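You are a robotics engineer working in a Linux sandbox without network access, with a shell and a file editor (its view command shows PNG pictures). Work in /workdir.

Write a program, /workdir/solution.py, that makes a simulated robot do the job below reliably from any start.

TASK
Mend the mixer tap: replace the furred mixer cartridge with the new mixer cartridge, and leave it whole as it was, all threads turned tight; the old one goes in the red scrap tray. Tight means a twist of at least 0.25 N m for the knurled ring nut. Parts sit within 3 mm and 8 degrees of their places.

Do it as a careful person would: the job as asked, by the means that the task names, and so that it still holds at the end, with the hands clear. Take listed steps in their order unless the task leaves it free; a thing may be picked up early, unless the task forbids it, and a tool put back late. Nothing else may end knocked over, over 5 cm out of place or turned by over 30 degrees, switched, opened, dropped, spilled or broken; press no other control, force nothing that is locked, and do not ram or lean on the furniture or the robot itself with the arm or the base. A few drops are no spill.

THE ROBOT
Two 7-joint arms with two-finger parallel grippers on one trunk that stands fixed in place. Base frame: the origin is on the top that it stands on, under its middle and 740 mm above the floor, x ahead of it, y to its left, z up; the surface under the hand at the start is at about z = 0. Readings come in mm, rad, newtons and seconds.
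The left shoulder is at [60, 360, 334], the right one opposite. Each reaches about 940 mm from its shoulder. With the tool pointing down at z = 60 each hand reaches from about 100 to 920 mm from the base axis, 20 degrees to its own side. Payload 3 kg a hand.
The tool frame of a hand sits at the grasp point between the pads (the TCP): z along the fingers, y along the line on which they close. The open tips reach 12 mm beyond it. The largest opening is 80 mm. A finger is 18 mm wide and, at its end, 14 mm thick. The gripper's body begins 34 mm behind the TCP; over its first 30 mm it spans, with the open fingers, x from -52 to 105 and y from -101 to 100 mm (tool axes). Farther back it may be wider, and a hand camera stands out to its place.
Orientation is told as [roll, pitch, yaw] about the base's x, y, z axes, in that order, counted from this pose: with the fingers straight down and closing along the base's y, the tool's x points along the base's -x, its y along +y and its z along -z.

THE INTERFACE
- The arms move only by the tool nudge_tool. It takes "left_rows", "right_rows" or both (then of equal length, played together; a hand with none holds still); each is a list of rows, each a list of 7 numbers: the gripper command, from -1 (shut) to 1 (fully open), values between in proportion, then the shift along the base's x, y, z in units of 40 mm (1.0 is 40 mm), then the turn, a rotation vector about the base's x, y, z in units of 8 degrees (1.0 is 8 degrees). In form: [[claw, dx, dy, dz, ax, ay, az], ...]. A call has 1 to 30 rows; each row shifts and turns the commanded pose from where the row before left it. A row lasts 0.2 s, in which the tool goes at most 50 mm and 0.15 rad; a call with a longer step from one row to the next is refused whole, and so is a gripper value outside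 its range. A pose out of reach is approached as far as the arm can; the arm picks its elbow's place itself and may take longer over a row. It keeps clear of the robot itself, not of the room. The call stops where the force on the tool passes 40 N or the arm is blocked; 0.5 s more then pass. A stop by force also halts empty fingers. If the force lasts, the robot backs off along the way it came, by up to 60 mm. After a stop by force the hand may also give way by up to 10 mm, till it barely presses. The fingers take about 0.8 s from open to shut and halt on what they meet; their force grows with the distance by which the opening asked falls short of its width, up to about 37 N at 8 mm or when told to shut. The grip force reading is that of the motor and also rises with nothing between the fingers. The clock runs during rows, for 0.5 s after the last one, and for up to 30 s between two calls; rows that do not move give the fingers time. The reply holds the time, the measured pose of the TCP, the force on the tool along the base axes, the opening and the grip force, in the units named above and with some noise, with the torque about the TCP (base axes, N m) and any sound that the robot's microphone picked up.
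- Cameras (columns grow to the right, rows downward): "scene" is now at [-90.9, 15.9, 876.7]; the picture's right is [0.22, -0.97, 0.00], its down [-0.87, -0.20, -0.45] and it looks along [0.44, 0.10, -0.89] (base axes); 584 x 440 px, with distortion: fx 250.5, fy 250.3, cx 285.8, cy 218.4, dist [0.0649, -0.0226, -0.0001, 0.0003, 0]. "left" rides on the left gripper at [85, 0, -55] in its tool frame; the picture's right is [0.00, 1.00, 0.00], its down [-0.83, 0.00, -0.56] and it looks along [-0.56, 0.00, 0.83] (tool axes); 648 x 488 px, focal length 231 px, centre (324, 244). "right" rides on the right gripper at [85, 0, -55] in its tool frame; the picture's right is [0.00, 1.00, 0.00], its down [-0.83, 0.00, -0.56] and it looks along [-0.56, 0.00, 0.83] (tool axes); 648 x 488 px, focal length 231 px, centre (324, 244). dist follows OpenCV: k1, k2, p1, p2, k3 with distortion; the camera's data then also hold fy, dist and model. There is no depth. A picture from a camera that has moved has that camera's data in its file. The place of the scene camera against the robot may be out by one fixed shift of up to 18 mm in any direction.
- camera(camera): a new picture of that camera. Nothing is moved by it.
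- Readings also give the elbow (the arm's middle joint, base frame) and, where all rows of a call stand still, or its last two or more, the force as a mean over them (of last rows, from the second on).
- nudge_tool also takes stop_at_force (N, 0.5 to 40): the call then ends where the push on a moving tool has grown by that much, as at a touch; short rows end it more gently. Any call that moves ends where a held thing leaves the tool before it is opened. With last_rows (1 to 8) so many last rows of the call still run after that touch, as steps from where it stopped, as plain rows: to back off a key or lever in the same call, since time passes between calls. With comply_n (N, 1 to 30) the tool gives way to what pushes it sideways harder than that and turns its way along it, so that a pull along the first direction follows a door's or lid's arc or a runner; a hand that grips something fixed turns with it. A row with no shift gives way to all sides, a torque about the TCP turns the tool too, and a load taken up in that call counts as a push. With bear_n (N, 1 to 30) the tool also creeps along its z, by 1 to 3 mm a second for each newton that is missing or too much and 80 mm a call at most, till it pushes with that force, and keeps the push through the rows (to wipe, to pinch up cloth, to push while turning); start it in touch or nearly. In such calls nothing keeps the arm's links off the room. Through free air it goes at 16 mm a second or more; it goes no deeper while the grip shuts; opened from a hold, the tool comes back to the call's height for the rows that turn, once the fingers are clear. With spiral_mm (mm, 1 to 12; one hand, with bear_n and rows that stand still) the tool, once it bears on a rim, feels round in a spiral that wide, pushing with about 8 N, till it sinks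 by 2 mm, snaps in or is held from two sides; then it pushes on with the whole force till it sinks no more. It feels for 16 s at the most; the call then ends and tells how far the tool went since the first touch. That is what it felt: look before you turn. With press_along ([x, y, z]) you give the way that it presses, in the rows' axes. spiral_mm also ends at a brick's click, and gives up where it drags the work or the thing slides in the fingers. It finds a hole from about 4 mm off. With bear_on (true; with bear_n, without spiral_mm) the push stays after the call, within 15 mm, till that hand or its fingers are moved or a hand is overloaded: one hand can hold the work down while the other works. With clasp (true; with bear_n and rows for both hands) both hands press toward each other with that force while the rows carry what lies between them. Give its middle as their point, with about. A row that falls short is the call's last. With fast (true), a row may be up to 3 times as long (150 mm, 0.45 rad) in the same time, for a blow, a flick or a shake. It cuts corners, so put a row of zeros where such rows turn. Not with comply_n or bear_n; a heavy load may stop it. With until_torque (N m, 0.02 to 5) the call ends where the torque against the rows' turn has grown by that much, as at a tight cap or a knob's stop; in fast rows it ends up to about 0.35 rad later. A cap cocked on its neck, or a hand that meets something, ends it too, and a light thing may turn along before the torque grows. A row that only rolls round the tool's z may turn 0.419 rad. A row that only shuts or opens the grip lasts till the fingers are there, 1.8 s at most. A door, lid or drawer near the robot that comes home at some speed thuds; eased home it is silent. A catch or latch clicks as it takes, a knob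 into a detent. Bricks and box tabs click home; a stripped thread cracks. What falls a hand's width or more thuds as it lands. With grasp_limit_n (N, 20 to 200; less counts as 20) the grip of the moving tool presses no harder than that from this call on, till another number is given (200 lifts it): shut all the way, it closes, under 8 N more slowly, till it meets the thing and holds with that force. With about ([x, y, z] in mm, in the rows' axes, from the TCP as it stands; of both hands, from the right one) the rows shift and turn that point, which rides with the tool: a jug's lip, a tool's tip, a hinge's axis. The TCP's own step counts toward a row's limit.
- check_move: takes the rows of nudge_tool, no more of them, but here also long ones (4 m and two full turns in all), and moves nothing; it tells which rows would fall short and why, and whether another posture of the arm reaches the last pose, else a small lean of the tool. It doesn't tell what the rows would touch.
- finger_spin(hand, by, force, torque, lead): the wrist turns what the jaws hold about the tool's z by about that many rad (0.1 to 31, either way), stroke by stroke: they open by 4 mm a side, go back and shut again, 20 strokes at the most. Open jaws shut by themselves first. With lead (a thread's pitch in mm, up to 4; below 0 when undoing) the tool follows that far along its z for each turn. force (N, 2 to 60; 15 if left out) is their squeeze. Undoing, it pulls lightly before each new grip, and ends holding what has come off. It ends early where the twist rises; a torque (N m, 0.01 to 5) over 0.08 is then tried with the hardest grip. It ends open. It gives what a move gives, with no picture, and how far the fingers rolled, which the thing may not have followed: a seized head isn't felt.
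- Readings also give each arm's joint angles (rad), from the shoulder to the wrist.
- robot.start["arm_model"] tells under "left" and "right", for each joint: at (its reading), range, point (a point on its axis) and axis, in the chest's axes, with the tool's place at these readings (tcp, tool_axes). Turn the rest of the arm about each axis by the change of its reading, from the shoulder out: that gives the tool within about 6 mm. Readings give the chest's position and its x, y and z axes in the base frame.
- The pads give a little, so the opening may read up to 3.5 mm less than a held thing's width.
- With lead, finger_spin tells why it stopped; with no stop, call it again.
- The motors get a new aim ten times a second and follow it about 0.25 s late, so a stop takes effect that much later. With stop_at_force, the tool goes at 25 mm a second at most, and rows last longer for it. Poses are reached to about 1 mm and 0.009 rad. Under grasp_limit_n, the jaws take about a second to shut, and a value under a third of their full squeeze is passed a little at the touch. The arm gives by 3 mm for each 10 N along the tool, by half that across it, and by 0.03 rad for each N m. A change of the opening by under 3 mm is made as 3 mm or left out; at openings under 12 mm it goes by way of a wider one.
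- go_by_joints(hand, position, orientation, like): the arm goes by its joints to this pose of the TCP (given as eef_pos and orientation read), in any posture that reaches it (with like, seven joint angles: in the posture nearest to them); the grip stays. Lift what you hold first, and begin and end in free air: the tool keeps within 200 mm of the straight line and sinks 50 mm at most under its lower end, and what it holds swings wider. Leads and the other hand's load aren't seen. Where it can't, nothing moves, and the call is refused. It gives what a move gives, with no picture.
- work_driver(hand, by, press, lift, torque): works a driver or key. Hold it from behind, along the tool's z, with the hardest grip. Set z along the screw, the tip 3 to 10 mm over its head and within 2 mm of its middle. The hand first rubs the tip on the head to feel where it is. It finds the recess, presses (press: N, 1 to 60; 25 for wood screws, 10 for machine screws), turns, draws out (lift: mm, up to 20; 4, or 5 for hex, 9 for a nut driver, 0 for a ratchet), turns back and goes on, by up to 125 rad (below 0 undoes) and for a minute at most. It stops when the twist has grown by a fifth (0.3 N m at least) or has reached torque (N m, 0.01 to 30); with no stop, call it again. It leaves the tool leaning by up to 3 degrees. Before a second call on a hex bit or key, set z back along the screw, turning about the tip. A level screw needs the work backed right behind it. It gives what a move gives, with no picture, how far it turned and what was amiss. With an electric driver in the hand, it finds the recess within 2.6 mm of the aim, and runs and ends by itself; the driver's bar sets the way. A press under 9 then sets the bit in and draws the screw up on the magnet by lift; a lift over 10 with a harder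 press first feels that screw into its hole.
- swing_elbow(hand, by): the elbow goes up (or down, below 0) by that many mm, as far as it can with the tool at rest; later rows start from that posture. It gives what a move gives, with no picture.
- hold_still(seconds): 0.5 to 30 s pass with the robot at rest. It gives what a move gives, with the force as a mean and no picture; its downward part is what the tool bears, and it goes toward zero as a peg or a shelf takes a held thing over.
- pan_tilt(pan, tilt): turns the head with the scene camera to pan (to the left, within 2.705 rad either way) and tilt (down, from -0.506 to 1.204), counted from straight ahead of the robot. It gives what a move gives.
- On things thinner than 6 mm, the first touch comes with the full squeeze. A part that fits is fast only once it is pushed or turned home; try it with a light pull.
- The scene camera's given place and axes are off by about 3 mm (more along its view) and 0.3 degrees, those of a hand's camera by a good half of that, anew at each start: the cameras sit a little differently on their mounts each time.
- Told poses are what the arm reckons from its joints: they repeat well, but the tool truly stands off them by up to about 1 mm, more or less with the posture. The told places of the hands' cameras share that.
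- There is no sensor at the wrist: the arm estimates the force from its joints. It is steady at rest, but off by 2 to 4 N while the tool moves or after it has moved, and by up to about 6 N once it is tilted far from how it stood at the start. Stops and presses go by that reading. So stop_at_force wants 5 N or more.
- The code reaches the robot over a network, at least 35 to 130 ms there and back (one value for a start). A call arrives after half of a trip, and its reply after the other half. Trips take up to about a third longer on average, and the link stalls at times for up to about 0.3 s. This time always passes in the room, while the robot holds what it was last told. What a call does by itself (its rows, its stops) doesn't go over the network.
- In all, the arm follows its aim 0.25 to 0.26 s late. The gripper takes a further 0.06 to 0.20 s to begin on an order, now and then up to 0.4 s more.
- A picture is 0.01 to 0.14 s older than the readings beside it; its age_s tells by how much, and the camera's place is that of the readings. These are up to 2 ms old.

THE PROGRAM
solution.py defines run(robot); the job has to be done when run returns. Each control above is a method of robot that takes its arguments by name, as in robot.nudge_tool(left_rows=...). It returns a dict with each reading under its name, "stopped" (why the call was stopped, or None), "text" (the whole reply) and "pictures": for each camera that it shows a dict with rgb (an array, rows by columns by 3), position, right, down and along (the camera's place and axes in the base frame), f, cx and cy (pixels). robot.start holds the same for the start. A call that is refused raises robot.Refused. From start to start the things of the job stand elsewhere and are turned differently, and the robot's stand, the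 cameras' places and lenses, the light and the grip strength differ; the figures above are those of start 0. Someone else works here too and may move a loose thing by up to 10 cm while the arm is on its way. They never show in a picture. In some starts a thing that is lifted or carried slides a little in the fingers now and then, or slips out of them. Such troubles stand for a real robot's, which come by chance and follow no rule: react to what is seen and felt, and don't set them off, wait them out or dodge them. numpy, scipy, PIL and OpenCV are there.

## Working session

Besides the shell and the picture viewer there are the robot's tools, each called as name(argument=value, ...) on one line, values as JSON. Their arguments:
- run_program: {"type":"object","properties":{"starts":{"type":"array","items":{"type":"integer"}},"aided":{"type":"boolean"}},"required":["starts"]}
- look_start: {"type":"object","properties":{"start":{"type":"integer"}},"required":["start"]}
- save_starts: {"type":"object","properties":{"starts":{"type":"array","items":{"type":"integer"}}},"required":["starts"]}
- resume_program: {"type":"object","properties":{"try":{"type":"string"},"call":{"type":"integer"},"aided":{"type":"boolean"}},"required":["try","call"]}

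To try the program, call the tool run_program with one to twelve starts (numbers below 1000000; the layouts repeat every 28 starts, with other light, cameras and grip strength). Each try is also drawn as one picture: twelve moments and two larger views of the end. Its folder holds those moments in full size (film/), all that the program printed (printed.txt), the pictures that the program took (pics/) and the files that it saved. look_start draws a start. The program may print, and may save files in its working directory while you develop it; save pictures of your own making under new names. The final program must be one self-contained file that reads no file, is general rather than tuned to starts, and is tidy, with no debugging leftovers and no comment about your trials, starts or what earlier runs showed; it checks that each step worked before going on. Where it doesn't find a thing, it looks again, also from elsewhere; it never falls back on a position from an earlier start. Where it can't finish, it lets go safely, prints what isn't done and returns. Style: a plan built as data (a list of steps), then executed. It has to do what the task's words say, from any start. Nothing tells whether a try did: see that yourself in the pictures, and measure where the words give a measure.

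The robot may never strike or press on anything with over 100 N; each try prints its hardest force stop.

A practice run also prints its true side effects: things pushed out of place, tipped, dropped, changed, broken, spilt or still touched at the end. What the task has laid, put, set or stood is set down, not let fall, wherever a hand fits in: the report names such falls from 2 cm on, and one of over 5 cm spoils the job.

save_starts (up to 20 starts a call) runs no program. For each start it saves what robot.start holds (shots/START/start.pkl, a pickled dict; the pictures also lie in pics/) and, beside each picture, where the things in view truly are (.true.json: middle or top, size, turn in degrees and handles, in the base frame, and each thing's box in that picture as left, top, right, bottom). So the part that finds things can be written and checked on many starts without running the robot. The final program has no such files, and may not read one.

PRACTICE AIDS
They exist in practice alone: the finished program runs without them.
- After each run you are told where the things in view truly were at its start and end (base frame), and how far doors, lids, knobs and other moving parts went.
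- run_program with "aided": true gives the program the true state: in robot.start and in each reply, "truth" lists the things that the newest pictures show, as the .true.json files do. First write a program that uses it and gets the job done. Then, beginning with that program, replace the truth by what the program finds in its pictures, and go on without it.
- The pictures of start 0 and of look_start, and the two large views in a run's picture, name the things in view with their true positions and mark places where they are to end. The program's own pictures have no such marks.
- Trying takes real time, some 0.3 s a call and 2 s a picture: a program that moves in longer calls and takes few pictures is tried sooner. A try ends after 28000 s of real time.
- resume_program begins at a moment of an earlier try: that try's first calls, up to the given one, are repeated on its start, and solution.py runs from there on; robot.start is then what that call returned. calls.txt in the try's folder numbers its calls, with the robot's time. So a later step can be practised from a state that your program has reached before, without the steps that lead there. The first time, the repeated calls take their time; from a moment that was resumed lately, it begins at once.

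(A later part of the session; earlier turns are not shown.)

```bash
cd /workdir && ls && wc -l src/*.py && cat build.sh && cat src/a_geometry.py
```

```text
__pycache__
build.sh
data
dev
m0.png
m1.png
pics
runs
shots
solution.py
src
start0
summ.py
  332 src/a_geometry.py
  165 src/b1_things.py
  220 src/b2_vision.py
  240 src/c_rig.py
  147 src/d_bench.py
  406 src/e_job.py
 1510 total
#!/bin/sh
cd /workdir; cat src/*.py > solution.py; [ "$1" = final ] || cat dev/z_debug.py >> solution.py
python3 -m py_compile solution.py && wc -l solution.py
"""Replace the cartridge of a mixer tap. Lengths are in mm, angles in rad, forces in N.

Every thing has a 4x4 pose with its origin on its underside, z up its axis and x towards its
front (spout, handle, lug, printed face). The job itself is the list PLAN at the end.
"""
from dataclasses import dataclass, field

import cv2
import numpy as np
from scipy.ndimage import map_coordinates
from scipy.optimize import least_squares
from scipy.sparse.csgraph import dijkstra
from scipy.spatial.transform import Rotation

DEG = np.pi / 180
HANDS = ('left', 'right')
OTHER = {'left': 'right', 'right': 'left'}


class Failure(Exception):
    """A step could not be done."""


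class Slipped(Failure):
    """The held part has left the fingers."""


class Lost(Failure):
    """A thing is not where it was expected."""

    def __init__(self, name):
        super().__init__(f'the {name} is not to be seen')
        self.name = name


# ---------------------------------------------------------------------------------- poses

def spin(axis, angle):
    """Rotation matrices about the x, y or z axis (0, 1, 2)."""
    angle = np.asarray(angle, float)
    i, j = (axis + 1) % 3, (axis + 2) % 3
    matrix = np.zeros(angle.shape + (3, 3))
    matrix[..., axis, axis] = 1
    matrix[..., i, i] = matrix[..., j, j] = np.cos(angle)
    matrix[..., j, i] = np.sin(angle)
    matrix[..., i, j] = -np.sin(angle)
    return matrix


def pose(x=0.0, y=0.0, z=0.0, heading=0.0, pitch=0.0):
    result = np.eye(4)
    result[:3, :3] = spin(2, heading) @ spin(1, pitch)
    result[:3, 3] = x, y, z
    return result


def twisted(step):
    """The pose made of a shift and a rotation vector."""
    result = pose(*step[:3])
    result[:3, :3] = Rotation.from_rotvec(step[3:]).as_matrix()
    return result


def difference(start, end):
    """Shift and rotation vector from one pose to another, in base axes."""
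    turn = Rotation.from_matrix(end[:3, :3] @ start[:3, :3].T).as_rotvec()
    return np.r_[end[:3, 3] - start[:3, 3], turn]


def raised(place, height):
    return pose(z=height) @ place


def heading_of(place):
    return np.arctan2(place[1, 0] - place[0, 1], place[0, 0] + place[1, 1])


def tilt_of(place):
    return np.arccos(min(1.0, abs(place[2, 2])))


def apart(a, b):
    """Level distance between two poses."""
    return np.linalg.norm(a[:2, 3] - b[:2, 3])


def wrap(angle, period=2 * np.pi):
    return (angle + period / 2) % period - period / 2


def carry(place, points):
    return points @ place[:3, :3].T + place[:3, 3]


FINGERS_DOWN = np.diag([1.0, -1.0, -1.0, 1.0])
ZERO_ORIENTATION = np.diag([-1.0, 1.0, -1.0])


def grasp(height, side=0.0, lean=0.0):
    """Tool pose on a thing's axis; the hand camera is towards the angle `side` from its front."""
    return pose(z=height, heading=side, pitch=lean) @ FINGERS_DOWN


# ----------------------------------------------------------------------------------- arms

SHOULDER = {'left': np.array([60.0, 360.0, 334.0]), 'right': np.array([60.0, -360.0, 334.0])}
MIRROR = {'left': -1, 'right': 1}
UPPER_ARM, ELBOW_OFFSET, FOREARM, WRIST_OFFSET, TOOL = 316.0, 82.5, 384.0, 88.0, 207.0
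LINKS = np.array([[0, 0, 0], [0, 0, 0], [ELBOW_OFFSET, 0, UPPER_ARM], [-ELBOW_OFFSET, 0, FOREARM],
                  [0, 0, 0], [-WRIST_OFFSET, 0, 0], [0, 0, TOOL]])
JOINT_MIN = np.array([-2.862, -1.728, -2.862, 0.5, -2.862, -0.576, -3.648])
JOINT_MAX = np.array([2.862, 1.728, 2.862, 3.037, 2.862, 3.124, 2.077])


def beads(start, end, radius, count):
    """A row of balls (x, y, z, radius)."""
    return [(*centre, radius) for centre in np.linspace(start, end, count)]


LINK_BALLS = [np.array(balls) for balls in (
    beads((0, 0, 0), (0, -75, 0), 56, 3) + beads((0, -40, -70), (0, 0, -150), 58, 2),
    beads((0, 0, 0), (0, 75, 0), 56, 3) + beads((0, 45, 70), (0, 0, 160), 58, 3),
    beads((-82.5, 0, -110), (-40, 30, -30), 56, 3) + beads((0, 0, 0), (0, 58, 0), 55, 2),
    beads((82.5, -58, -384), (0, 0, -290), 56, 4) + [(0, 0, -230, 56)],
    beads((0, 10, -190), (0, 80, -120), 48, 3) + beads((0, 85, -70), (0, 80, 0), 46, 2)
    + [(0, 35, 0, 50)],
    beads((88, -8, 0), (0, 0, 0), 50, 3) + [(0, 0, -38, 45), (0, 0, 45, 45)],
    beads((0, -72, -75), (0, 72, -75), 33, 5) + beads((0, -80, -54), (0, 80, -54), 22, 6)
    + [(0, 0, -122, 46), (-28, 0, -58, 24), (50, 0, -75, 22), (85, 0, -58, 26)])]
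SHOULDER_BALLS = sum(len(balls) for balls in LINK_BALLS[:2])
INNER_BALLS = sum(len(balls) for balls in LINK_BALLS[:5])


def link_frames(hand, joints):
    """Axes and origins of the seven links for each row of joint angles; the last is the tool."""
    joints = np.atleast_2d(joints)
    axes, origin = np.eye(3), np.tile(SHOULDER[hand], (len(joints), 1))
    all_axes, origins = [], []
    for k, link in enumerate(LINKS):
        axes = axes @ (spin(1, joints[:, k]) if k % 2 else spin(2, MIRROR[hand] * joints[:, k]))
        origin = origin + axes @ link
        all_axes.append(axes)
        origins.append(origin)
    return np.stack(all_axes, 1), np.stack(origins, 1)


def tool_pose(hand, joints):
    axes, origins = link_frames(hand, joints)
    result = pose(*origins[0, -1])
    result[:3, :3] = axes[0, -1]
    return result


def arm_balls(hand, joints, load=()):
    """Centres and radii of balls that cover the arm, and of the extra ones at the tool."""
    axes, origins = link_frames(hand, joints)
    groups = [(k, balls * (1, MIRROR[hand], 1, 1)) for k, balls in enumerate(LINK_BALLS)]
    groups.append((6, np.reshape(load, (-1, 4))))
    centres = [origins[:, k, None] + balls[:, :3] @ axes[:, k].transpose(0, 2, 1)
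               for k, balls in groups]
    return np.concatenate(centres, 1), np.concatenate([balls[:, 3] for _, balls in groups])


def joint_room(joints):
    return np.minimum(joints - JOINT_MIN, JOINT_MAX - joints).min(-1)


def angle_about(a, b, axis):
    return np.arctan2((np.cross(a, b) * axis).sum(-1), (a * b).sum(-1))


def postures(hand, target):
    """Joint angles that give the tool pose: one row per solution and angle of the last joint."""
    mirror, tool_z = MIRROR[hand], target[:3, 2]
    q7 = np.arange(JOINT_MIN[6], JOINT_MAX[6], 0.025)
    wrist_x, axis6 = (target[:3, :3] @ spin(2, -mirror * q7))[:, :, :2].transpose(2, 0, 1)
    wrist = target[:3, 3] - TOOL * tool_z + WRIST_OFFSET * wrist_x - SHOULDER[hand]
    span = np.linalg.norm(wrist, axis=1, keepdims=True)
    line = wrist / span
    upper, fore = np.hypot(UPPER_ARM, ELBOW_OFFSET), np.hypot(FOREARM, ELBOW_OFFSET)
    found = []
    with np.errstate(invalid='ignore'):
        at_shoulder = (np.arccos((upper ** 2 + span ** 2 - fore ** 2) / (2 * upper * span))
                       + np.arctan2(ELBOW_OFFSET, UPPER_ARM))
        at_wrist = (np.arccos((fore ** 2 + span ** 2 - upper ** 2) / (2 * fore * span))
                    + np.arctan2(ELBOW_OFFSET, FOREARM))
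        along_x, along_z = (line * wrist_x).sum(1, keepdims=True), line @ tool_z[:, None]
        for wrist_sign in (1, -1):
            q6 = (np.arctan2(-along_x, along_z)
                  + wrist_sign * np.arccos(np.cos(at_wrist) / np.hypot(along_x, along_z)))
            axis5 = np.cos(q6) * tool_z - np.sin(q6) * wrist_x
            outward = (line * np.cos(at_wrist) - axis5) / np.sin(at_wrist)
            axis3 = line * np.cos(at_shoulder) + outward * np.sin(at_shoulder)
            axis4 = np.cross(outward, line)
            for sign in (1, -1):
                q1 = np.arctan2(sign * axis3[:, 1], sign * axis3[:, 0])
                axis2 = spin(2, q1)[:, :, 1]
                found.append(np.column_stack([
                    mirror * q1, sign * np.arccos(axis3[:, 2]),
                    mirror * angle_about(axis2, axis4, axis3), at_shoulder + at_wrist,
                    mirror * angle_about(axis4, axis6, axis5), wrap(q6 - 1.3) + 1.3, q7]))
        found = np.concatenate(found)
        return found[joint_room(found) > 0.1]


def follow(hand, joints, step, parts=6):
    """The postures that the arm passes when the tool makes a straight step (shift and turn)."""
    units = np.array([1e-3] * 3 + [1.0] * 3)
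    start, passed = tool_pose(hand, joints), [np.array(joints, float)]
    for share in np.arange(1, parts + 1) / parts:
        goal = twisted(np.asarray(step) * share)
        goal[:3, 3] += start[:3, 3]
        goal[:3, :3] = goal[:3, :3] @ start[:3, :3]
        now = passed[-1]
        for _ in range(3):
            axes, origins = (item[0] for item in link_frames(hand, now))
            hinges = np.array([axes[k, :, 1] if k % 2 else MIRROR[hand] * axes[k, :, 2]
                               for k in range(7)])
            levers = origins[6] - np.vstack([SHOULDER[hand], origins[:6]])
            jacobian = np.hstack([np.cross(hinges, levers), hinges]) * units
            error = difference(tool_pose(hand, now), goal) * units
            now = now + jacobian @ np.linalg.solve(jacobian.T @ jacobian + 1e-5 * np.eye(6), error)
        passed.append(now)
    return np.array(passed)


# ------------------------------------------------------------------------------ obstacles

def block(centre, half, radius=0.0, pitch=0.0):
    """A box that is grown by a radius."""
    return pose(*centre, pitch=pitch), np.array(half, float), radius


def column(radius, height):
    return block((0, 0, height / 2), (0.6 * radius, 0.6 * radius, height / 2 - 0.2 * radius),
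                 0.4 * radius)


def placed(place, blocks):
    return [(place @ frame, half, radius) for frame, half, radius in blocks]


def block_gap(blocks, centres, radii):
    """For each posture, the least gap between its balls and the blocks."""
    gap = np.full(len(centres), np.inf)
    for frame, half, radius in blocks:
        beyond = np.abs((centres - frame[:3, 3]) @ frame[:3, :3]) - half
        distance = np.linalg.norm(np.maximum(beyond, 0), axis=-1) + np.minimum(beyond.max(-1), 0)
        gap = np.minimum(gap, (distance - radius - radii).min(-1))
    return gap


def ball_gap(centres, radii, other_centres, other_radii):
    squares = ((centres ** 2).sum(-1)[:, :, None] + (other_centres ** 2).sum(-1)[:, None]
               - 2 * centres @ other_centres.transpose(0, 2, 1))
    return (np.sqrt(np.maximum(squares, 0)) - radii[:, None] - other_radii).min((1, 2))


TRUNK = [block((-80, 0, 475), (0, 0, 385), 25, pitch=-0.197), block((-100, 0, 880), (0, 0, 0), 80),
         column(50, 80), block((-12, 0, 98), (83, 20, 13), 5)]
ARM_FOOT = {hand: block((19, SHOULDER[hand][1], 60), (78, 60, 45), 35) for hand in HANDS}
ARM_POST = {hand: block((60, SHOULDER[hand][1], 240), (0, 0, 100), 60) for hand in HANDS}
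ROOM = [block((-1000, 0, 0), (520, 2000, 450)), block((0, 1200, 0), (2000, 500, 450)),
        block((0, -1200, 0), (2000, 500, 450))]


def robot_gap(hand, centres, radii, other_joints=None):
    """Gap between an arm's balls and the rest of the robot."""
    outer = centres[:, INNER_BALLS:], radii[INNER_BALLS:]
    gaps = [block_gap(TRUNK + [ARM_FOOT[OTHER[hand]], ARM_POST[OTHER[hand]]], centres, radii),
            block_gap([ARM_FOOT[hand]], *outer),
            ball_gap(*outer, centres[:, :SHOULDER_BALLS], radii[:SHOULDER_BALLS])]
    if other_joints is not None:
        gaps.append(ball_gap(centres, radii, *arm_balls(OTHER[hand], other_joints)))
    return np.min(gaps, 0)


def awkwardness(joints):
    """How far postures are from the plain one with the elbow up and the joints well in range."""
    return (10 * np.abs(joints[..., 2]) + 8 * np.abs(joints[..., 4])
            + 80 * np.maximum(0, 0.35 - joint_room(joints)))


def between(start, end, step=0.04):
    return np.linspace(start, end, int(np.abs(end - start).max() / step) + 2)


def find_path(hand, start, goal, slack, banned=()):
    """Postures from start to goal between which `slack` stays positive, or None."""
    rng = np.random.default_rng(len(banned))
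    nodes = [start[None], goal[None]]
    for end in (start, goal):
        nodes += [follow(hand, end, (0, 0, 240, 0, 0, 0), 4)[1:], end + rng.normal(0, 0.2, (30, 7))]
    upright = start + rng.uniform(-0.2, 1.2, (120, 1)) * (goal - start)
    upright[:, [0, 6]] += rng.normal(0, 0.35, (120, 2))
    upright[:, [1, 3]] = rng.uniform((-0.9, 0.8), (0.8, 2.6), (120, 2))
    upright[:, [2, 4]] *= rng.uniform(0, 1, (120, 1))
    upright[:, 5] = np.pi - upright[:, 1] - upright[:, 3]
    nodes = np.concatenate(nodes + [upright])
    usable = (joint_room(nodes) > 0.08) & (np.abs(nodes[:, 1]) > 0.12) & (slack(nodes) > 0)
    usable[:2] = True
    nodes = nodes[usable]
    weights = np.array([1.0, 1.0, 0.8, 0.8, 0.5, 0.5, 0.3])
    cost = np.linalg.norm((nodes[:, None] - nodes) * weights, axis=-1) + 0.15
    for a, b in banned:
        i, j = (np.abs(nodes - end).max(1).argmin() for end in (a, b))
        cost[i, j] = cost[j, i] = 0
    clear = set()
    for _ in range(1500):
        before = dijkstra(cost, indices=0, return_predecessors=True)[1]
        if before[1] < 0:
            return None
        route = [1]
        while route[0]:
            route.insert(0, before[route[0]])
        for i, j in zip(route, route[1:]):
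            if (i, j) not in clear and slack(between(nodes[i], nodes[j])).min() < 0:
                cost[i, j] = cost[j, i] = 0
                break
            clear.add((i, j))
        else:
            return nodes[route]
    return None


def rest_posture(outward, q2=-0.2, q4=1.0):
    """The hand held high, with the arm turned outward from straight ahead."""
    return np.array([-outward, q2, 0, q4, 0, np.pi - q2 - q4, -0.8])


REST_POSTURES = np.array([rest_posture(outward, *bend) for outward in np.arange(-10, 151, 10) * DEG
                          for bend in ((-0.45, 1.3), (-0.2, 1.0), (0.25, 0.7))])
```

```bash
cd /workdir && cat src/b1_things.py src/b2_vision.py
```

```text
# --------------------------------------------------------------------------------- things
# An edge is a row of four vectors: a point, the tangent and the normals of its two faces.

def unit(angle, slope=0.0):
    angle = np.asarray(angle, float)
    return np.stack([np.cos(angle) * np.cos(slope), np.sin(angle) * np.cos(slope),
                     np.sin(slope) + 0 * angle], -1)


def circle(radius, z, count=12, centre=(0, 0)):
    return radius * unit(np.arange(count) * 2 * np.pi / count) + (*centre, z)


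def rim(radius, z, slopes=(0, 90), centre=(0, 0)):
    """A level circular edge between two faces whose normals have these slopes."""
    count = int(10 + 2.2 * radius)
    angles = np.arange(count) * 2 * np.pi / count
    return np.stack([circle(radius, z, count, centre), unit(angles + np.pi / 2)]
                    + [unit(angles, slope * DEG) for slope in slopes], 1)


def ridge(start, end, normals, spacing=2.5):
    """A straight edge."""
    along = np.subtract(end, start)
    count = int(np.linalg.norm(along) / spacing) + 1
    points = start + along * (np.arange(count)[:, None] + 0.5) / count
    return np.array([[point, along / np.linalg.norm(along), *normals] for point in points])


def square(half, z, slopes=(0, 90), corner=0.5, spacing=2.5):
    """The level edges of a square, without its corners."""
    side = ridge((half, corner - half, z), (half, half - corner, z),
                 [unit(0, slope * DEG) for slope in slopes], spacing)
    return np.concatenate([side @ spin(2, k * np.pi / 2).T for k in range(4)])


def wall(radius, low, high):
    """A cylinder's side: it shows an edge only where it is seen grazingly."""
    return np.concatenate([
        ridge(radius * unit(angle) + (0, 0, low), radius * unit(angle) + (0, 0, high),
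              unit([angle - 6 * DEG, angle + 6 * DEG]), 3.5)
        for angle in np.arange(0, 360, 12) * DEG])


def post(half, low, high):
    """The upright edges of a square bar."""
    corner = ridge((half, half, low), (half, half, high), unit([0, np.pi / 2]))
    return np.concatenate([corner @ spin(2, k * np.pi / 2).T for k in range(4)])


def plate_edges(half=75.0, thickness=14.0, rounding=3.0, centre=10.0):
    """The outline of the tap's plate, whose edges are rounded."""
    edges = np.concatenate([
        square(half - rounding * (1 - np.cos(slope * DEG)),
               (thickness - rounding if slope > 0 else rounding) + rounding * np.sin(slope * DEG),
               (slope - 7.5, slope + 7.5), corner=6, spacing=4)
        for slope in np.arange(-52.5, 90, 15)])
    edges[:, 0, 0] += centre
    return edges


def grid(xs, ys, z):
    return np.array([(x, y, z) for x in xs for y in ys], float)


def on_leaflet(*places):
    """Points of the leaflet's face, given across from its middle and up from its lower edge."""
    return np.array([(95 - up * np.sin(30 * DEG), across, up * np.cos(30 * DEG))
                     for across, up in places])


@dataclass
class Thing:
    """What a thing takes up and looks like."""
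    blocks: list
    spots: list  # (colour, points); 'no' before a colour means any other
    edges: list = ()
    period: float = 2 * np.pi  # the turn after which it looks the same; 0 if it is round
    colour: str = None  # if given, only borders of this colour count as its edges
    grain: float = 5.0  # the step in which it is searched for

    def __post_init__(self):
        self.edges = np.concatenate(self.edges) if self.edges else None


@dataclass(kw_only=True)
class Part(Thing):
    """A part of the tap: also how it is held and how it goes on."""
    balls: list
    top: float  # its height on its axis
    width: float  # between the fingers
    grip_height: float
    sides: tuple = tuple(range(0, 360, 20))  # where the hand's camera may be, in degrees
    seat: float  # the height of its underside on the tap
    mouth: float  # the same where it first meets the tap
    push: float  # the force that takes it home


STEM_EDGES = [square(4.9, 79, spacing=1.5), post(4.9, 54, 78)]
CARTRIDGE = dict(
    blocks=[column(20, 42), column(8, 79)], balls=beads((0, 0, 16), (0, 0, 40), 23, 2),
    edges=STEM_EDGES + [rim(17.3, 0.7, (0, -90)), wall(17.5, 3, 35), rim(16.9, 38.1),
                        rim(12.2, 38.1, (0, -90)), wall(12, 40, 51), rim(12.1, 52.1)],
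    period=np.pi / 2, top=79, width=9.6, grip_height=67, sides=(0, 90, 180, 270),
    seat=75, mouth=105, push=6)
LUG_ROOT = np.array([(17.5, y, z) for y in (-1, 1) for z in (27, 29, 31)])
THINGS = {
    'tap': Thing(
        [block((10, 0, 7), (75, 75, 7)), column(28, 105), block((70, 0, 65), (50, 17, 18))],
        spots=[('green', grid(range(-55, 80, 22), (-64, -48), 14)),
               ('green', grid(range(-55, 80, 22), (48, 64), 14)),
               ('no green', np.concatenate([grid(range(-55, 80, 26), (-88, 88), 7),
                                            grid((-78, 98), range(-60, 61, 24), 7)])),
               ('no green', grid(range(40, 81, 10), (-6, 6), 75)),
               ('no table', grid(range(85, 116, 10), (-6, 6), 75))],
        edges=[plate_edges()], colour='green', grain=14),
    'scrap tray': Thing(
        [block((0, 0, 15), (65, 65, 15))],
        spots=[('red', square(55, 25, spacing=20)[:, 0]), ('red', circle(25, 4)),
               ('no red', square(78, 30, spacing=20)[:, 0])],
        period=np.pi / 2, grain=16),
    'leaflet': Thing(
        [block((19, 0, 132), (3, 210, 153), pitch=-30 * DEG),
         block((-76, 0, 120), (3, 210, 122), pitch=9 * DEG), block((-10, 0, 60), (50, 210, 60))],
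        spots=[('green', on_leaflet((-160, 172), (-125, 183), (48, 40), (75, 52), (138, 92),
                                    (160, 93), (185, 92), (138, 42), (160, 41), (185, 42))),
               ('red', on_leaflet((-153, 77), (-117, 128))),
               ('brass', on_leaflet((35, 203), (65, 203))),
               ('white', on_leaflet((30, 290), (100, 290), (170, 290), (-185, 230), (-118, 225),
                                    (-80, 215), (-12, 215), (112, 225), (115, 170), (-190, 85),
                                    (-118, 80), (-15, 80), (15, 120), (88, 110), (150, 15)))],
        grain=20),
    'old cartridge': Part(
        spots=[('no table', np.concatenate([circle(10, z, 6) for z in (8, 25, 42)]))], **CARTRIDGE),
    'new cartridge': Part(
        spots=[('blue', np.concatenate([circle(11, z, 6) for z in (5, 12, 19)])),
               ('no blue', circle(32, 18)), ('no blue', circle(3, 74))], **CARTRIDGE),
    'nut': Part(
        [column(25, 18)], balls=[(0, 0, 12, 26)],
        spots=[('brass', circle(19, 17.5)), ('no brass', circle(38, 9))],
        edges=[rim(23.7, 17.5), rim(13.15, 17.5, (180, 90)), rim(24.1, 0.5, (0, -90)),
               wall(24.3, 2, 15)],
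        period=0, top=17.5, width=48.2, grip_height=19, seat=99, mouth=114, push=4),
    'shroud': Part(
        [column(28, 31)], balls=[(0, 0, 16, 31)], spots=[],
        edges=[rim(27.4, 31), rim(13.4, 31, (180, 90)), rim(27.5, 0.5, (0, -90)), wall(27.5, 2, 29)],
        period=0, top=31, width=54.6, grip_height=29.5, seat=93, mouth=117, push=22),
    'ring': Part(
        [column(12, 10)], balls=[(0, 0, 5, 14)],
        spots=[('red', circle(9.5, 10)), ('no red', circle(21, 5))],
        edges=[rim(11.9, 10), square(5.3, 10, (180, 90), spacing=1.5), rim(11.9, 0, (0, -90)),
               wall(12, 1, 9)],
        period=np.pi / 2, grain=4, top=10, width=22.8, grip_height=13, seat=127, mouth=154, push=22),
    'lever': Part(
        [column(24, 30), block((50, 0, 26), (30, 11, 10))],
        balls=[(0, 0, 15, 27), (45, 0, 23, 14), (70, 0, 29, 14)],
        spots=[('no table', grid(range(30, 76, 9), (-5, 5), 28))],
        edges=[rim(21, 27.8, (45, 90)), rim(24, 24.8, (0, 45)), wall(24, 2, 23)]
        + [rim(2.8, 27.8, centre=(-4, y)) for y in (-8, 8)]
        + [ridge((27, y, 20.5), (76, y, 31), [(0, np.sign(y), 0), (0, 0, 1)]) for y in (-11, 11)],
        top=28, width=47.6, grip_height=19, sides=(0, 25, 45, 135, 155, 180, 205, 225, 315, 335),
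        seat=132, mouth=154, push=10),
}


# --------------------------------------------------------------------------------- vision

def ramp(values, low, high):
    return np.clip((values - low) / (high - low), 0, 1)


class View:
    """One picture with its camera's pose, as maps of colours and edges."""

    def __init__(self, picture, mount, whites=None):
        self.told = pose(*picture['position'])
        self.told[:3, :3] = np.column_stack([picture[key] for key in ('right', 'down', 'along')])
        self.frame = self.told @ mount
        self.focal = np.array([picture['f'], picture.get('fy', picture['f'])])
        self.centre = np.array([picture['cx'], picture['cy']]) - 0.5
        self.distortion = picture.get('dist')
        self.light = np.log(np.asarray(picture['rgb'], np.float32) + 8)
        self.size = np.array(self.light.shape[1::-1])
        self.glare = np.median(picture['rgb'], -1) > 248
        # The robot's own white shell sets the white balance: the palm fills a hand picture's foot.
        shell = (self.light[-20:].reshape(-1, 3) if whites is None
                 else self.sample(self.light, self.project(whites)))
        self.light -= np.median(shell, 0)
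        self.cache = {}

    def project(self, points, frame=None):
        frame = self.frame if frame is None else frame
        local = (points - frame[:3, 3]) @ frame[:3, :3]
        flat = np.clip(local[..., :2] / np.maximum(local[..., 2:], 1e-3), -30, 30)
        if self.distortion is not None:
            k1, k2, p1, p2, k3 = self.distortion
            x, y = flat[..., :1], flat[..., 1:]
            r2 = np.minimum(x * x + y * y, 2.5)
            flat = (flat * (1 + r2 * (k1 + r2 * (k2 + r2 * k3)) + 2 * (p1 * y + p2 * x))
                    + r2 * (p2, p1))
        return flat * self.focal + self.centre

    def shows(self, pixels):
        return ((pixels > 1) & (pixels < self.size - 2)).all(-1)

    def sample(self, image, pixels):
        columns, rows = np.moveaxis(np.clip(np.rint(pixels), 0, self.size - 1).astype(int), -1, 0)
        return image[rows, columns]

    def smooth_sample(self, image, pixels):
        return map_coordinates(image, np.moveaxis(pixels[..., ::-1], -1, 0), order=1, mode='nearest')

    def in_sight(self, points, blocks):
        """Which points are in the picture and not behind one of the blocks."""
        hidden = np.zeros(self.glare.shape, np.uint8)
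        for frame, half, radius in blocks:
            corners = carry(frame, (np.array(list(np.ndindex(2, 2, 2))) * 2 - 1) * (half + radius))
            cv2.fillConvexPoly(hidden, cv2.convexHull(self.project(corners).astype(np.int32)), 1)
        pixels = self.project(points)
        return self.shows(pixels) & (self.sample(hidden, pixels) == 0)

    def has(self, colour, points):
        return self.sample(self.layer(colour), self.project(points))

    def layer(self, name, blur=0.0):
        """A map of how much each pixel has a colour, or (complex) of the edges' directions."""
        if (name, blur) not in self.cache:
            if blur:
                sharp = self.layer(name)
                channels = sharp.view(np.float32).reshape(*sharp.shape, -1)
                blurred = cv2.GaussianBlur(channels, (0, 0), blur)
                self.cache[name, blur] = blurred.view(sharp.dtype).reshape(sharp.shape)
            else:
                self.cache[name, blur] = self.edge_map() if name == 'edges' else self.colour(name)
        return self.cache[name, blur]

    def colour(self, name):
        if name.startswith('no '):
            return 1 - self.layer(name[3:])
        red, green, blue = np.moveaxis(cv2.GaussianBlur(self.light, (0, 0), 0.7), -1, 0)
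        warm, cold = red - green, blue - green
        return {
            'green': ramp(-warm, 0.08, 0.16) * ramp(-cold, -0.08, 0.02),
            'red': ramp(warm, 0.25, 0.45) * ramp(cold, -0.5, -0.35) * ramp(-cold, -0.35, -0.2),
            'blue': ramp(cold, 0.2, 0.4) * ramp(-warm, 0.0, 0.12),
            'brass': ramp(-cold, 0.3, 0.5) * ramp(-warm, -0.6, -0.45),
            'white': ramp(-np.hypot(warm, cold), -0.13, -0.07) * ramp(green, -0.7, -0.4),
            'table': np.maximum(ramp(-np.hypot(warm - 0.05, cold + 0.14), -0.12, -0.08)
                                * ramp(green, -1.0, -0.7), self.glare),
        }[name].astype(np.float32)

    def edge_map(self):
        soft = cv2.GaussianBlur(self.light, (0, 0), 0.8)
        slope = (cv2.Sobel(soft, -1, 1, 0) + 1j * cv2.Sobel(soft, -1, 0, 1)) / 8
        strength = (np.abs(slope) ** 2).mean(-1)
        return ((slope ** 2).mean(-1) / (strength + 0.02 ** 2)).astype(np.complex64)

    def outline(self, edges, place):
        """The points of a thing's edges that face the camera, their pixels and pixel normals."""
        eye = carry(np.linalg.inv(place), self.frame[:3, 3]) - edges[:, 0]
        first, second = ((edges[:, k] * eye).sum(1) > 0 for k in (2, 3))
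        sharp = (edges[:, 2] * edges[:, 3]).sum(1) < 0.9
        edges = edges[(first != second) | (first & sharp)]
        pixels = self.project(carry(place, edges[:, 0]))
        along = self.project(carry(place, edges[:, 0] + edges[:, 1])) - pixels
        normals = along[:, ::-1] * (1, -1) / (np.linalg.norm(along, axis=1, keepdims=True) + 1e-9)
        shown = self.shows(pixels)
        return edges[shown], pixels[shown], normals[shown]

    def edge_matches(self, edges, place, reach, inside=None):
        """Where, within `reach` pixels across each edge, the picture has an edge; and how clear."""
        edges, pixels, normals = self.outline(edges, place)
        offsets = np.arange(-reach - 1, reach + 1.1, 0.5)
        probes = pixels[:, None] + offsets[:, None] * normals[:, None]
        sideways = (normals[:, ::-1] * (1, -1))[:, None]
        profile = np.stack([np.mean([self.smooth_sample(channel, probes + k * sideways)
                                     for k in (-1, 0, 1)], 0)
                            for channel in np.moveaxis(np.exp(self.light / 2), -1, 0)], -1)
        rise = np.linalg.norm(profile[:, 2:] - profile[:, :-2], axis=-1)
        rise /= profile[:, 1:-1].mean((1, 2))[:, None]
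        offsets, probes = offsets[1:-1], probes[:, 1:-1]
        appeal = rise * np.exp(-(offsets / (1.5 * reach)) ** 2)
        if inside:
            before, after = (self.smooth_sample(self.layer(inside), probes + k * normals[:, None])
                             for k in (-3, 3))
            appeal *= np.abs(before - after) > 0.6
        appeal[:, 1:-1] *= (rise[:, 1:-1] >= rise[:, 2:]) & (rise[:, 1:-1] > rise[:, :-2])
        rows, best = np.arange(len(edges)), appeal[:, 1:-1].argmax(1) + 1
        low, peak, high = (rise[rows, best + k] for k in (-1, 0, 1))
        shift = offsets[best] + 0.25 * np.clip((high - low) / (2 * peak - low - high + 1e-9), -1, 1)
        clear = ramp(appeal[rows, best], 0.02, 0.07)
        return edges[:, 0], pixels + shift[:, None] * normals, normals, clear


def fit_edges(views, edges, place, freedom, reaches=(5, 3, 2, 1.5), inside=None, mount=None):
    """Move a thing's pose till its edges lie on those of the pictures.

    `freedom` is how far each shift and turn in the thing's axes may be off; `mount` is the same
    for the camera's seat, which is then corrected too. Returns the pose, the camera's correction
    and the share of the edges that were found.
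    """
    spread = np.r_[freedom, np.zeros(6) if mount is None else mount]
    free, values = spread > 0, np.zeros(12)

    def misses(guess, matches):
        values[free] = guess * spread[free]
        moved, seat = place @ twisted(values[:6]), twisted(values[6:])
        return np.concatenate([
            ((view.project(carry(moved, points), frame @ seat) - found) * normals).sum(1)
            for view, frame, (points, found, normals, _) in zip(views, frames, matches)])

    frames, guess = [view.frame for view in views], np.zeros(free.sum())
    for reach in reaches:
        matches = [view.edge_matches(edges, place @ twisted(values[:6]), reach, inside)
                   for view in views]
        clear = np.concatenate([match[3] for match in matches])
        if clear.sum() < 8:
            return place, np.eye(4), 0.0
        scale = reach / 4

        def residuals(trial):
            miss = misses(trial, matches) / scale
            return np.r_[np.sign(miss) * np.sqrt(clear * np.log1p(miss ** 2)), trial]

        guess = least_squares(residuals, guess, diff_step=None, max_nfev=12).x
        miss = misses(guess, matches)
        for view, frame in zip(views, frames):
            view.frame = frame @ twisted(values[6:])
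    return place @ twisted(values[:6]), twisted(values[6:]), np.mean(clear * (np.abs(miss) < 0.8))


def likeness(view, thing, base, guesses, step, outline):
    """How well a thing matches a picture at each guess (x, y, heading); 1 is perfect."""
    def pixels_of(points):
        points = carry(base, points)
        turned = (points[:, 0] + 1j * points[:, 1]) * np.exp(1j * guesses[:, 2:])
        return view.project(np.stack([turned.real + guesses[:, :1], turned.imag + guesses[:, 1:2],
                                      points[:, 2] + 0 * turned.real], -1))

    depth = view.frame[2, 3] * 1.2
    blur = round(0.35 * step * view.focal[0] / depth, 1)
    scores = []
    for colour, points in thing.spots:
        pixels = pixels_of(points)
        scores.append((view.sample(view.layer(colour, blur), pixels) * view.shows(pixels)).mean(1))
    if outline is not None:
        pixels = pixels_of(outline[:, 0])
        along = (pixels_of(outline[:, 0] + outline[:, 1]) - pixels) @ (1, 1j)
        direction = -np.conj(along) ** 2 / (np.abs(along) ** 2 + 1e-9)
        match = (view.sample(view.layer('edges', blur), pixels) * direction).real
        scores += [np.maximum((match * view.shows(pixels)).mean(1) * 1.5, 0)] * 2
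    return np.prod(np.add(scores, 0.05) / 1.05, 0) ** (1 / len(scores))


def search(views, thing, near, extent, sweep, edges=False, allowed=None):
    """The pose at which a thing best matches the pictures, and how well it does.

    It is looked for within a square round the pose `near`, and turned by up to `sweep` either way.
    """
    size = max(np.linalg.norm(half[:2]) + radius + np.linalg.norm(frame[:2, 3])
               for frame, half, radius in thing.blocks)
    step = thing.grain * (1 if edges or thing.grain > 10 else 2)
    turn = min(2 * step / size, 0.5) if sweep else 0.0
    span = np.arange(-extent, extent + step / 2, step)
    headings = np.arange(turn / 2 - sweep, sweep, turn) if turn else [0.0]
    guesses = np.stack(np.meshgrid(near[0, 3] + span, near[1, 3] + span, headings), -1).reshape(-1, 3)
    if allowed is not None:
        guesses = guesses[allowed(guesses[:, :2])]
    base, outline = pose(*-near[:2, 3]) @ near, None
    if edges:
        outline = thing.edges[(thing.edges[:, 2:] @ base[2, :3]).max(1) > 0.5]
        outline = outline[::len(outline) // 50 + 1]
    moves = np.unique((np.array(list(np.ndindex(3, 3, 3))) - 1) * (1, 1, turn > 0), axis=0)
    for _ in range(4):
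        scores = np.concatenate([
            np.mean([likeness(view, thing, base, chunk, step, outline) for view in views], 0)
            for chunk in np.array_split(guesses, len(guesses) // 20000 + 1)])
        order = np.argsort(-scores)[:150]
        (x, y, heading), score = guesses[order[0]], scores[order[0]]
        step, turn = step / 2, turn / 2
        guesses = (guesses[order, None] + moves * (step, step, turn)).reshape(-1, 3)
        guesses = np.unique(guesses.round(4), axis=0)
    return pose(x, y, 0, heading) @ base, score
```

```bash
cd /workdir && cat src/c_rig.py
```

```text
# --------------------------------------------------------------------------------- motion

ROBOT_MARGIN, ROOM_MARGIN, TRAVEL_MARGIN = 12.0, 15.0, 20.0
CLUTTER_HEIGHT, UNSEEN_HEIGHT = 25.0, 420.0
SWEEP_STEP = 8 * DEG


@dataclass
class Stance:
    """A way to come straight down to a thing: the grasp and the postures from there upward."""
    hand: str
    hold: np.ndarray
    rise: float
    line: np.ndarray
    merit: float


class Rig:
    """The robot's readings and moves, and the places of the things that it has to avoid."""

    def __init__(self, robot):
        self.robot, self.reading = robot, robot.start
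        self.opening = {hand: 80.0 for hand in HANDS}
        self.at = {}
        self.held = self.holder = self.in_hand = None

    def call(self, control, **arguments):
        """Make a move; tell why it was stopped, if it was."""
        self.reading = getattr(self.robot, control)(**arguments)
        if self.held and self.width(self.holder) < THINGS[self.held].width - 5:
            raise Slipped(f'the {self.held} has left the fingers')
        return self.reading['stopped']

    def tool(self, hand):
        result = pose(*self.reading[hand + '_eef_pos'])
        turn = Rotation.from_euler('xyz', self.reading[hand + '_orientation'])
        result[:3, :3] = turn.as_matrix() @ ZERO_ORIENTATION
        return result

    def joints(self, hand):
        return np.array(self.reading[hand + '_joint angles'], float)

    def force(self, hand):
        return np.array(self.reading[hand + '_contact_force'], float)

    def twist(self, hand):
        return self.reading[hand + '_moment'][2]

    def width(self, hand):
        return self.reading[hand + '_grip_width']

    def rows(self, hand, step, pace):
        step = np.r_[step, np.zeros(6 - len(step))]
        count = max(np.linalg.norm(step[:3]) / pace, np.linalg.norm(step[3:]) / 0.14)
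        count = int(count) + 1
        row = np.r_[self.opening[hand] / 40 - 1, step[:3] / 40, step[3:] / (8 * DEG)]
        row[1:] /= count
        return [row.tolist()] * count

    def step(self, hand, step, pace=20.0, **options):
        """Shift and turn the tool's aim, by `pace` mm a row at most."""
        rows = self.rows(hand, step, pace)
        for first in range(0, len(rows), 30):
            stopped = self.call('nudge_tool', **{hand + '_rows': rows[first:first + 30]}, **options)
            if stopped:
                return stopped
        return None

    def move(self, hand, target, within=2.0, pace=20.0):
        """Go straight to a pose in free air, correcting what the arm falls short."""
        for _ in range(4):
            error = difference(self.tool(hand), target)
            if np.linalg.norm(error * (1, 1, 0.5, 60, 60, 20)) < within:
                return
            if self.step(hand, error, pace):
                raise Failure(f'the {hand} arm was stopped: {self.reading["stopped"]}')
        if np.linalg.norm(difference(self.tool(hand), target)[:3]) > within + 3:
            raise Failure(f'the {hand} hand does not get where it should')

    def feel(self, hand, height, force=7.0):
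        """Go straight up or down to a height, or till a touch; tell how far short the tool is."""
        for _ in range(4):
            before = self.tool(hand)[2, 3]
            stopped = self.step(hand, (0, 0, height - before), 4, stop_at_force=force)
            if not stopped or abs(self.tool(hand)[2, 3] - before) < 0.7:
                break
        return abs(height - self.tool(hand)[2, 3])

    def grip(self, hand, opening):
        self.opening[hand] = float(np.clip(opening, 0, 80))
        self.step(hand, np.zeros(3))

    def blocks(self, ignore=()):
        return ROOM + [item for name, place in self.at.items() if name not in ignore
                       for item in placed(place, THINGS[name].blocks)]

    def load(self, hand, opening=None):
        """Balls that cover the fingers and what they hold, in the tool's frame."""
        half = (self.width(hand) if opening is None else opening) / 2
        balls = [(0, side * (half + out), z, radius) for side in (1, -1)
                 for out, z, radius in ((7, 2, 12), (22, -20, 16))]
        if self.held and hand == self.holder:
            cover = np.array(THINGS[self.held].balls)
            balls += list(np.c_[carry(self.in_hand, cover[:, :3]), cover[:, 3]])
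        return balls

    @staticmethod
    def slack(hand, joints, blocks, other_joints=None, load=()):
        """How much more room than they need the postures have."""
        centres, radii = arm_balls(hand, joints, load)
        height = (centres[..., 2] - radii)[:, SHOULDER_BALLS:len(radii) - len(load)].min(1)
        return np.minimum(robot_gap(hand, centres, radii, other_joints) - ROBOT_MARGIN,
                          np.minimum(block_gap(blocks, centres, radii) - ROOM_MARGIN, height - 8))

    def best_rest(self, hand, line):
        """The rest posture of the other arm that leaves this arm most room, and that room."""
        mine, idle = arm_balls(hand, line), self.joints(OTHER[hand])
        choices = np.vstack([idle, REST_POSTURES])
        gaps = np.array([ball_gap(*mine, *arm_balls(OTHER[hand], rest)).min() for rest in choices])
        effort = np.abs(choices - idle).max(1)
        best = np.argmax(np.minimum(gaps, 70) - 5 * effort - 8 * (effort > 0))
        return choices[best], gaps[best] - ROBOT_MARGIN

    def stances(self, place, options, rise, ignore=(), opening=80.0, keep=5):
        """Stances at a place, best first, from options (hand, grasp, bonus)."""
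        def merit(joints, slack):
            return np.minimum(slack, 35) + 2 * np.minimum(slack - 12, 0) - awkwardness(joints)

        blocks, ranked, found = self.blocks(ignore), [], []
        loads = {hand: self.load(hand, opening) for hand in HANDS}
        for hand, hold, bonus in options:
            joints = postures(hand, place @ hold)
            if len(joints):
                joints = joints[np.argsort(awkwardness(joints))[:80:2]]
                merits = merit(joints, self.slack(hand, joints, blocks, load=loads[hand]))
                merits -= 2 * np.abs(joints - self.joints(hand)).max(1)
                ranked.append((merits.max() + bonus, bonus, hand, hold, joints[merits.argmax()]))
        for _, bonus, hand, hold, joints in sorted(ranked, key=lambda item: -item[0])[:3 * keep]:
            line = follow(hand, joints, (0, 0, rise, 0, 0, 0), 4)
            short = difference(tool_pose(hand, line[-1]), raised(place @ hold, rise))
            if np.abs(short).max() > 1 or joint_room(line).min() < 0.08:
                continue
            slack = np.minimum(self.slack(hand, line, blocks, load=loads[hand]),
                               self.best_rest(hand, line)[1])
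            if slack.min() > 0:
                effort = 2 * np.abs(line[-1] - self.joints(hand)).max()
                found.append(Stance(hand, hold, rise, line, merit(line, slack).min() + bonus - effort))
        return sorted(found, key=lambda stance: -stance.merit)[:keep]

    def sweep(self, hand, joints, limit, ignore=(), other_joints=None):
        """How far the hand can turn about the upright each way, and the postures on the way."""
        blocks, ends, passed = self.blocks(ignore), [], [joints[None]]
        for sign in (-1, 1):
            count = int(limit / SWEEP_STEP + 0.01)
            way = follow(hand, joints, (0, 0, 0, 0, 0, sign * count * SWEEP_STEP), count)[1:]
            free = ((self.slack(hand, way, blocks, other_joints, self.load(hand)) > 0)
                    & (joint_room(way) > 0.12))
            count = np.cumprod(free).sum()
            ends.append(sign * count * SWEEP_STEP)
            passed.append(way[:count])
        return ends, np.concatenate(passed)

    def path(self, hand, goal, banned=()):
        start, idle = self.joints(hand), self.joints(OTHER[hand])
        floor = block((0, 0, 0), (2000, 2000, CLUTTER_HEIGHT if self.at else UNSEEN_HEIGHT))
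        blocks, load = self.blocks(), self.load(hand)

        def spare(joints):
            outer = (item[..., INNER_BALLS:, :] if item.ndim > 1 else item[INNER_BALLS:]
                     for item in arm_balls(hand, joints, load))
            return np.minimum(self.slack(hand, joints, blocks, idle, load),
                              block_gap([floor], *outer) - ROOM_MARGIN) - TRAVEL_MARGIN

        ends = np.array([start, goal])
        lack = np.maximum(0, 4 - spare(ends))

        def eased(joints):
            nearness = np.clip(1.5 - np.abs(joints[:, None] - ends)[..., :6].max(-1) / 0.4, 0, 1)
            return spare(joints) + (lack * nearness).max(1)

        return find_path(hand, start, goal, eased, banned)

    def glide(self, hand, start, end):
        """Go by the joints between two postures, in pieces along which the tool runs straight.

        Tells whether the arm has kept to the postures asked for.
        """
        line = np.linspace(start, end, 11)
        way = link_frames(hand, line)[1][:, -1]
        if (np.linalg.norm(way - np.linspace(way[0], way[-1], 11), axis=1).max() > 110
                or way[:, 2].min() < min(way[0, 2], way[-1, 2]) - 30):
            middle = line[3 + np.minimum(np.abs(line[3:8, 1]), 0.15).argmax()]
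            return self.glide(hand, start, middle) and self.glide(hand, middle, end)
        target = tool_pose(hand, end)
        angles = Rotation.from_matrix(target[:3, :3] @ ZERO_ORIENTATION).as_euler('xyz')
        if self.call('go_by_joints', hand=hand, position=target[:3, 3].tolist(),
                     orientation=angles.tolist(), like=end.tolist()):
            raise Failure(f'the {hand} arm was stopped on its way: {self.reading["stopped"]}')
        return np.abs(self.joints(hand) - end).max() < 0.3

    def travel(self, hand, goal):
        """Bring an arm to a posture round all obstacles; tell whether there was a way."""
        banned = []
        for _ in range(8):
            off = np.diff(link_frames(hand, [self.joints(hand), goal])[1], axis=0)
            if np.abs(off).max() < 25 and abs(self.joints(hand)[6] - goal[6]) < 0.3:
                return True
            route = self.path(hand, goal, banned)
            if route is None:
                return False
            for leg in zip(route, route[1:]):
                try:
                    if not self.glide(hand, *leg):
                        break
                except self.robot.Refused:
                    banned.append(leg)
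                    break
        return False

    def rest(self, hand):
        return self.travel(hand, rest_posture(110 * DEG))

    def make_way(self, hand, line):
        """Move the other arm out of the way of this arm's postures, if it is in it."""
        other = OTHER[hand]
        rest = self.best_rest(hand, line)[0]
        return self.travel(other, rest) or self.rest(hand) and self.travel(other, rest)

    def approach(self, stances, place):
        """Go to the top of the first stance that can be reached, and return it."""
        for stance in stances:
            hand = stance.hand
            if self.make_way(hand, stance.line) and (
                    self.travel(hand, stance.line[-1])
                    or self.rest(OTHER[hand]) and self.travel(hand, stance.line[-1])):
                self.move(hand, raised(place @ stance.hold, stance.rise))
                return stance
        raise Failure('no arm can get there')
```

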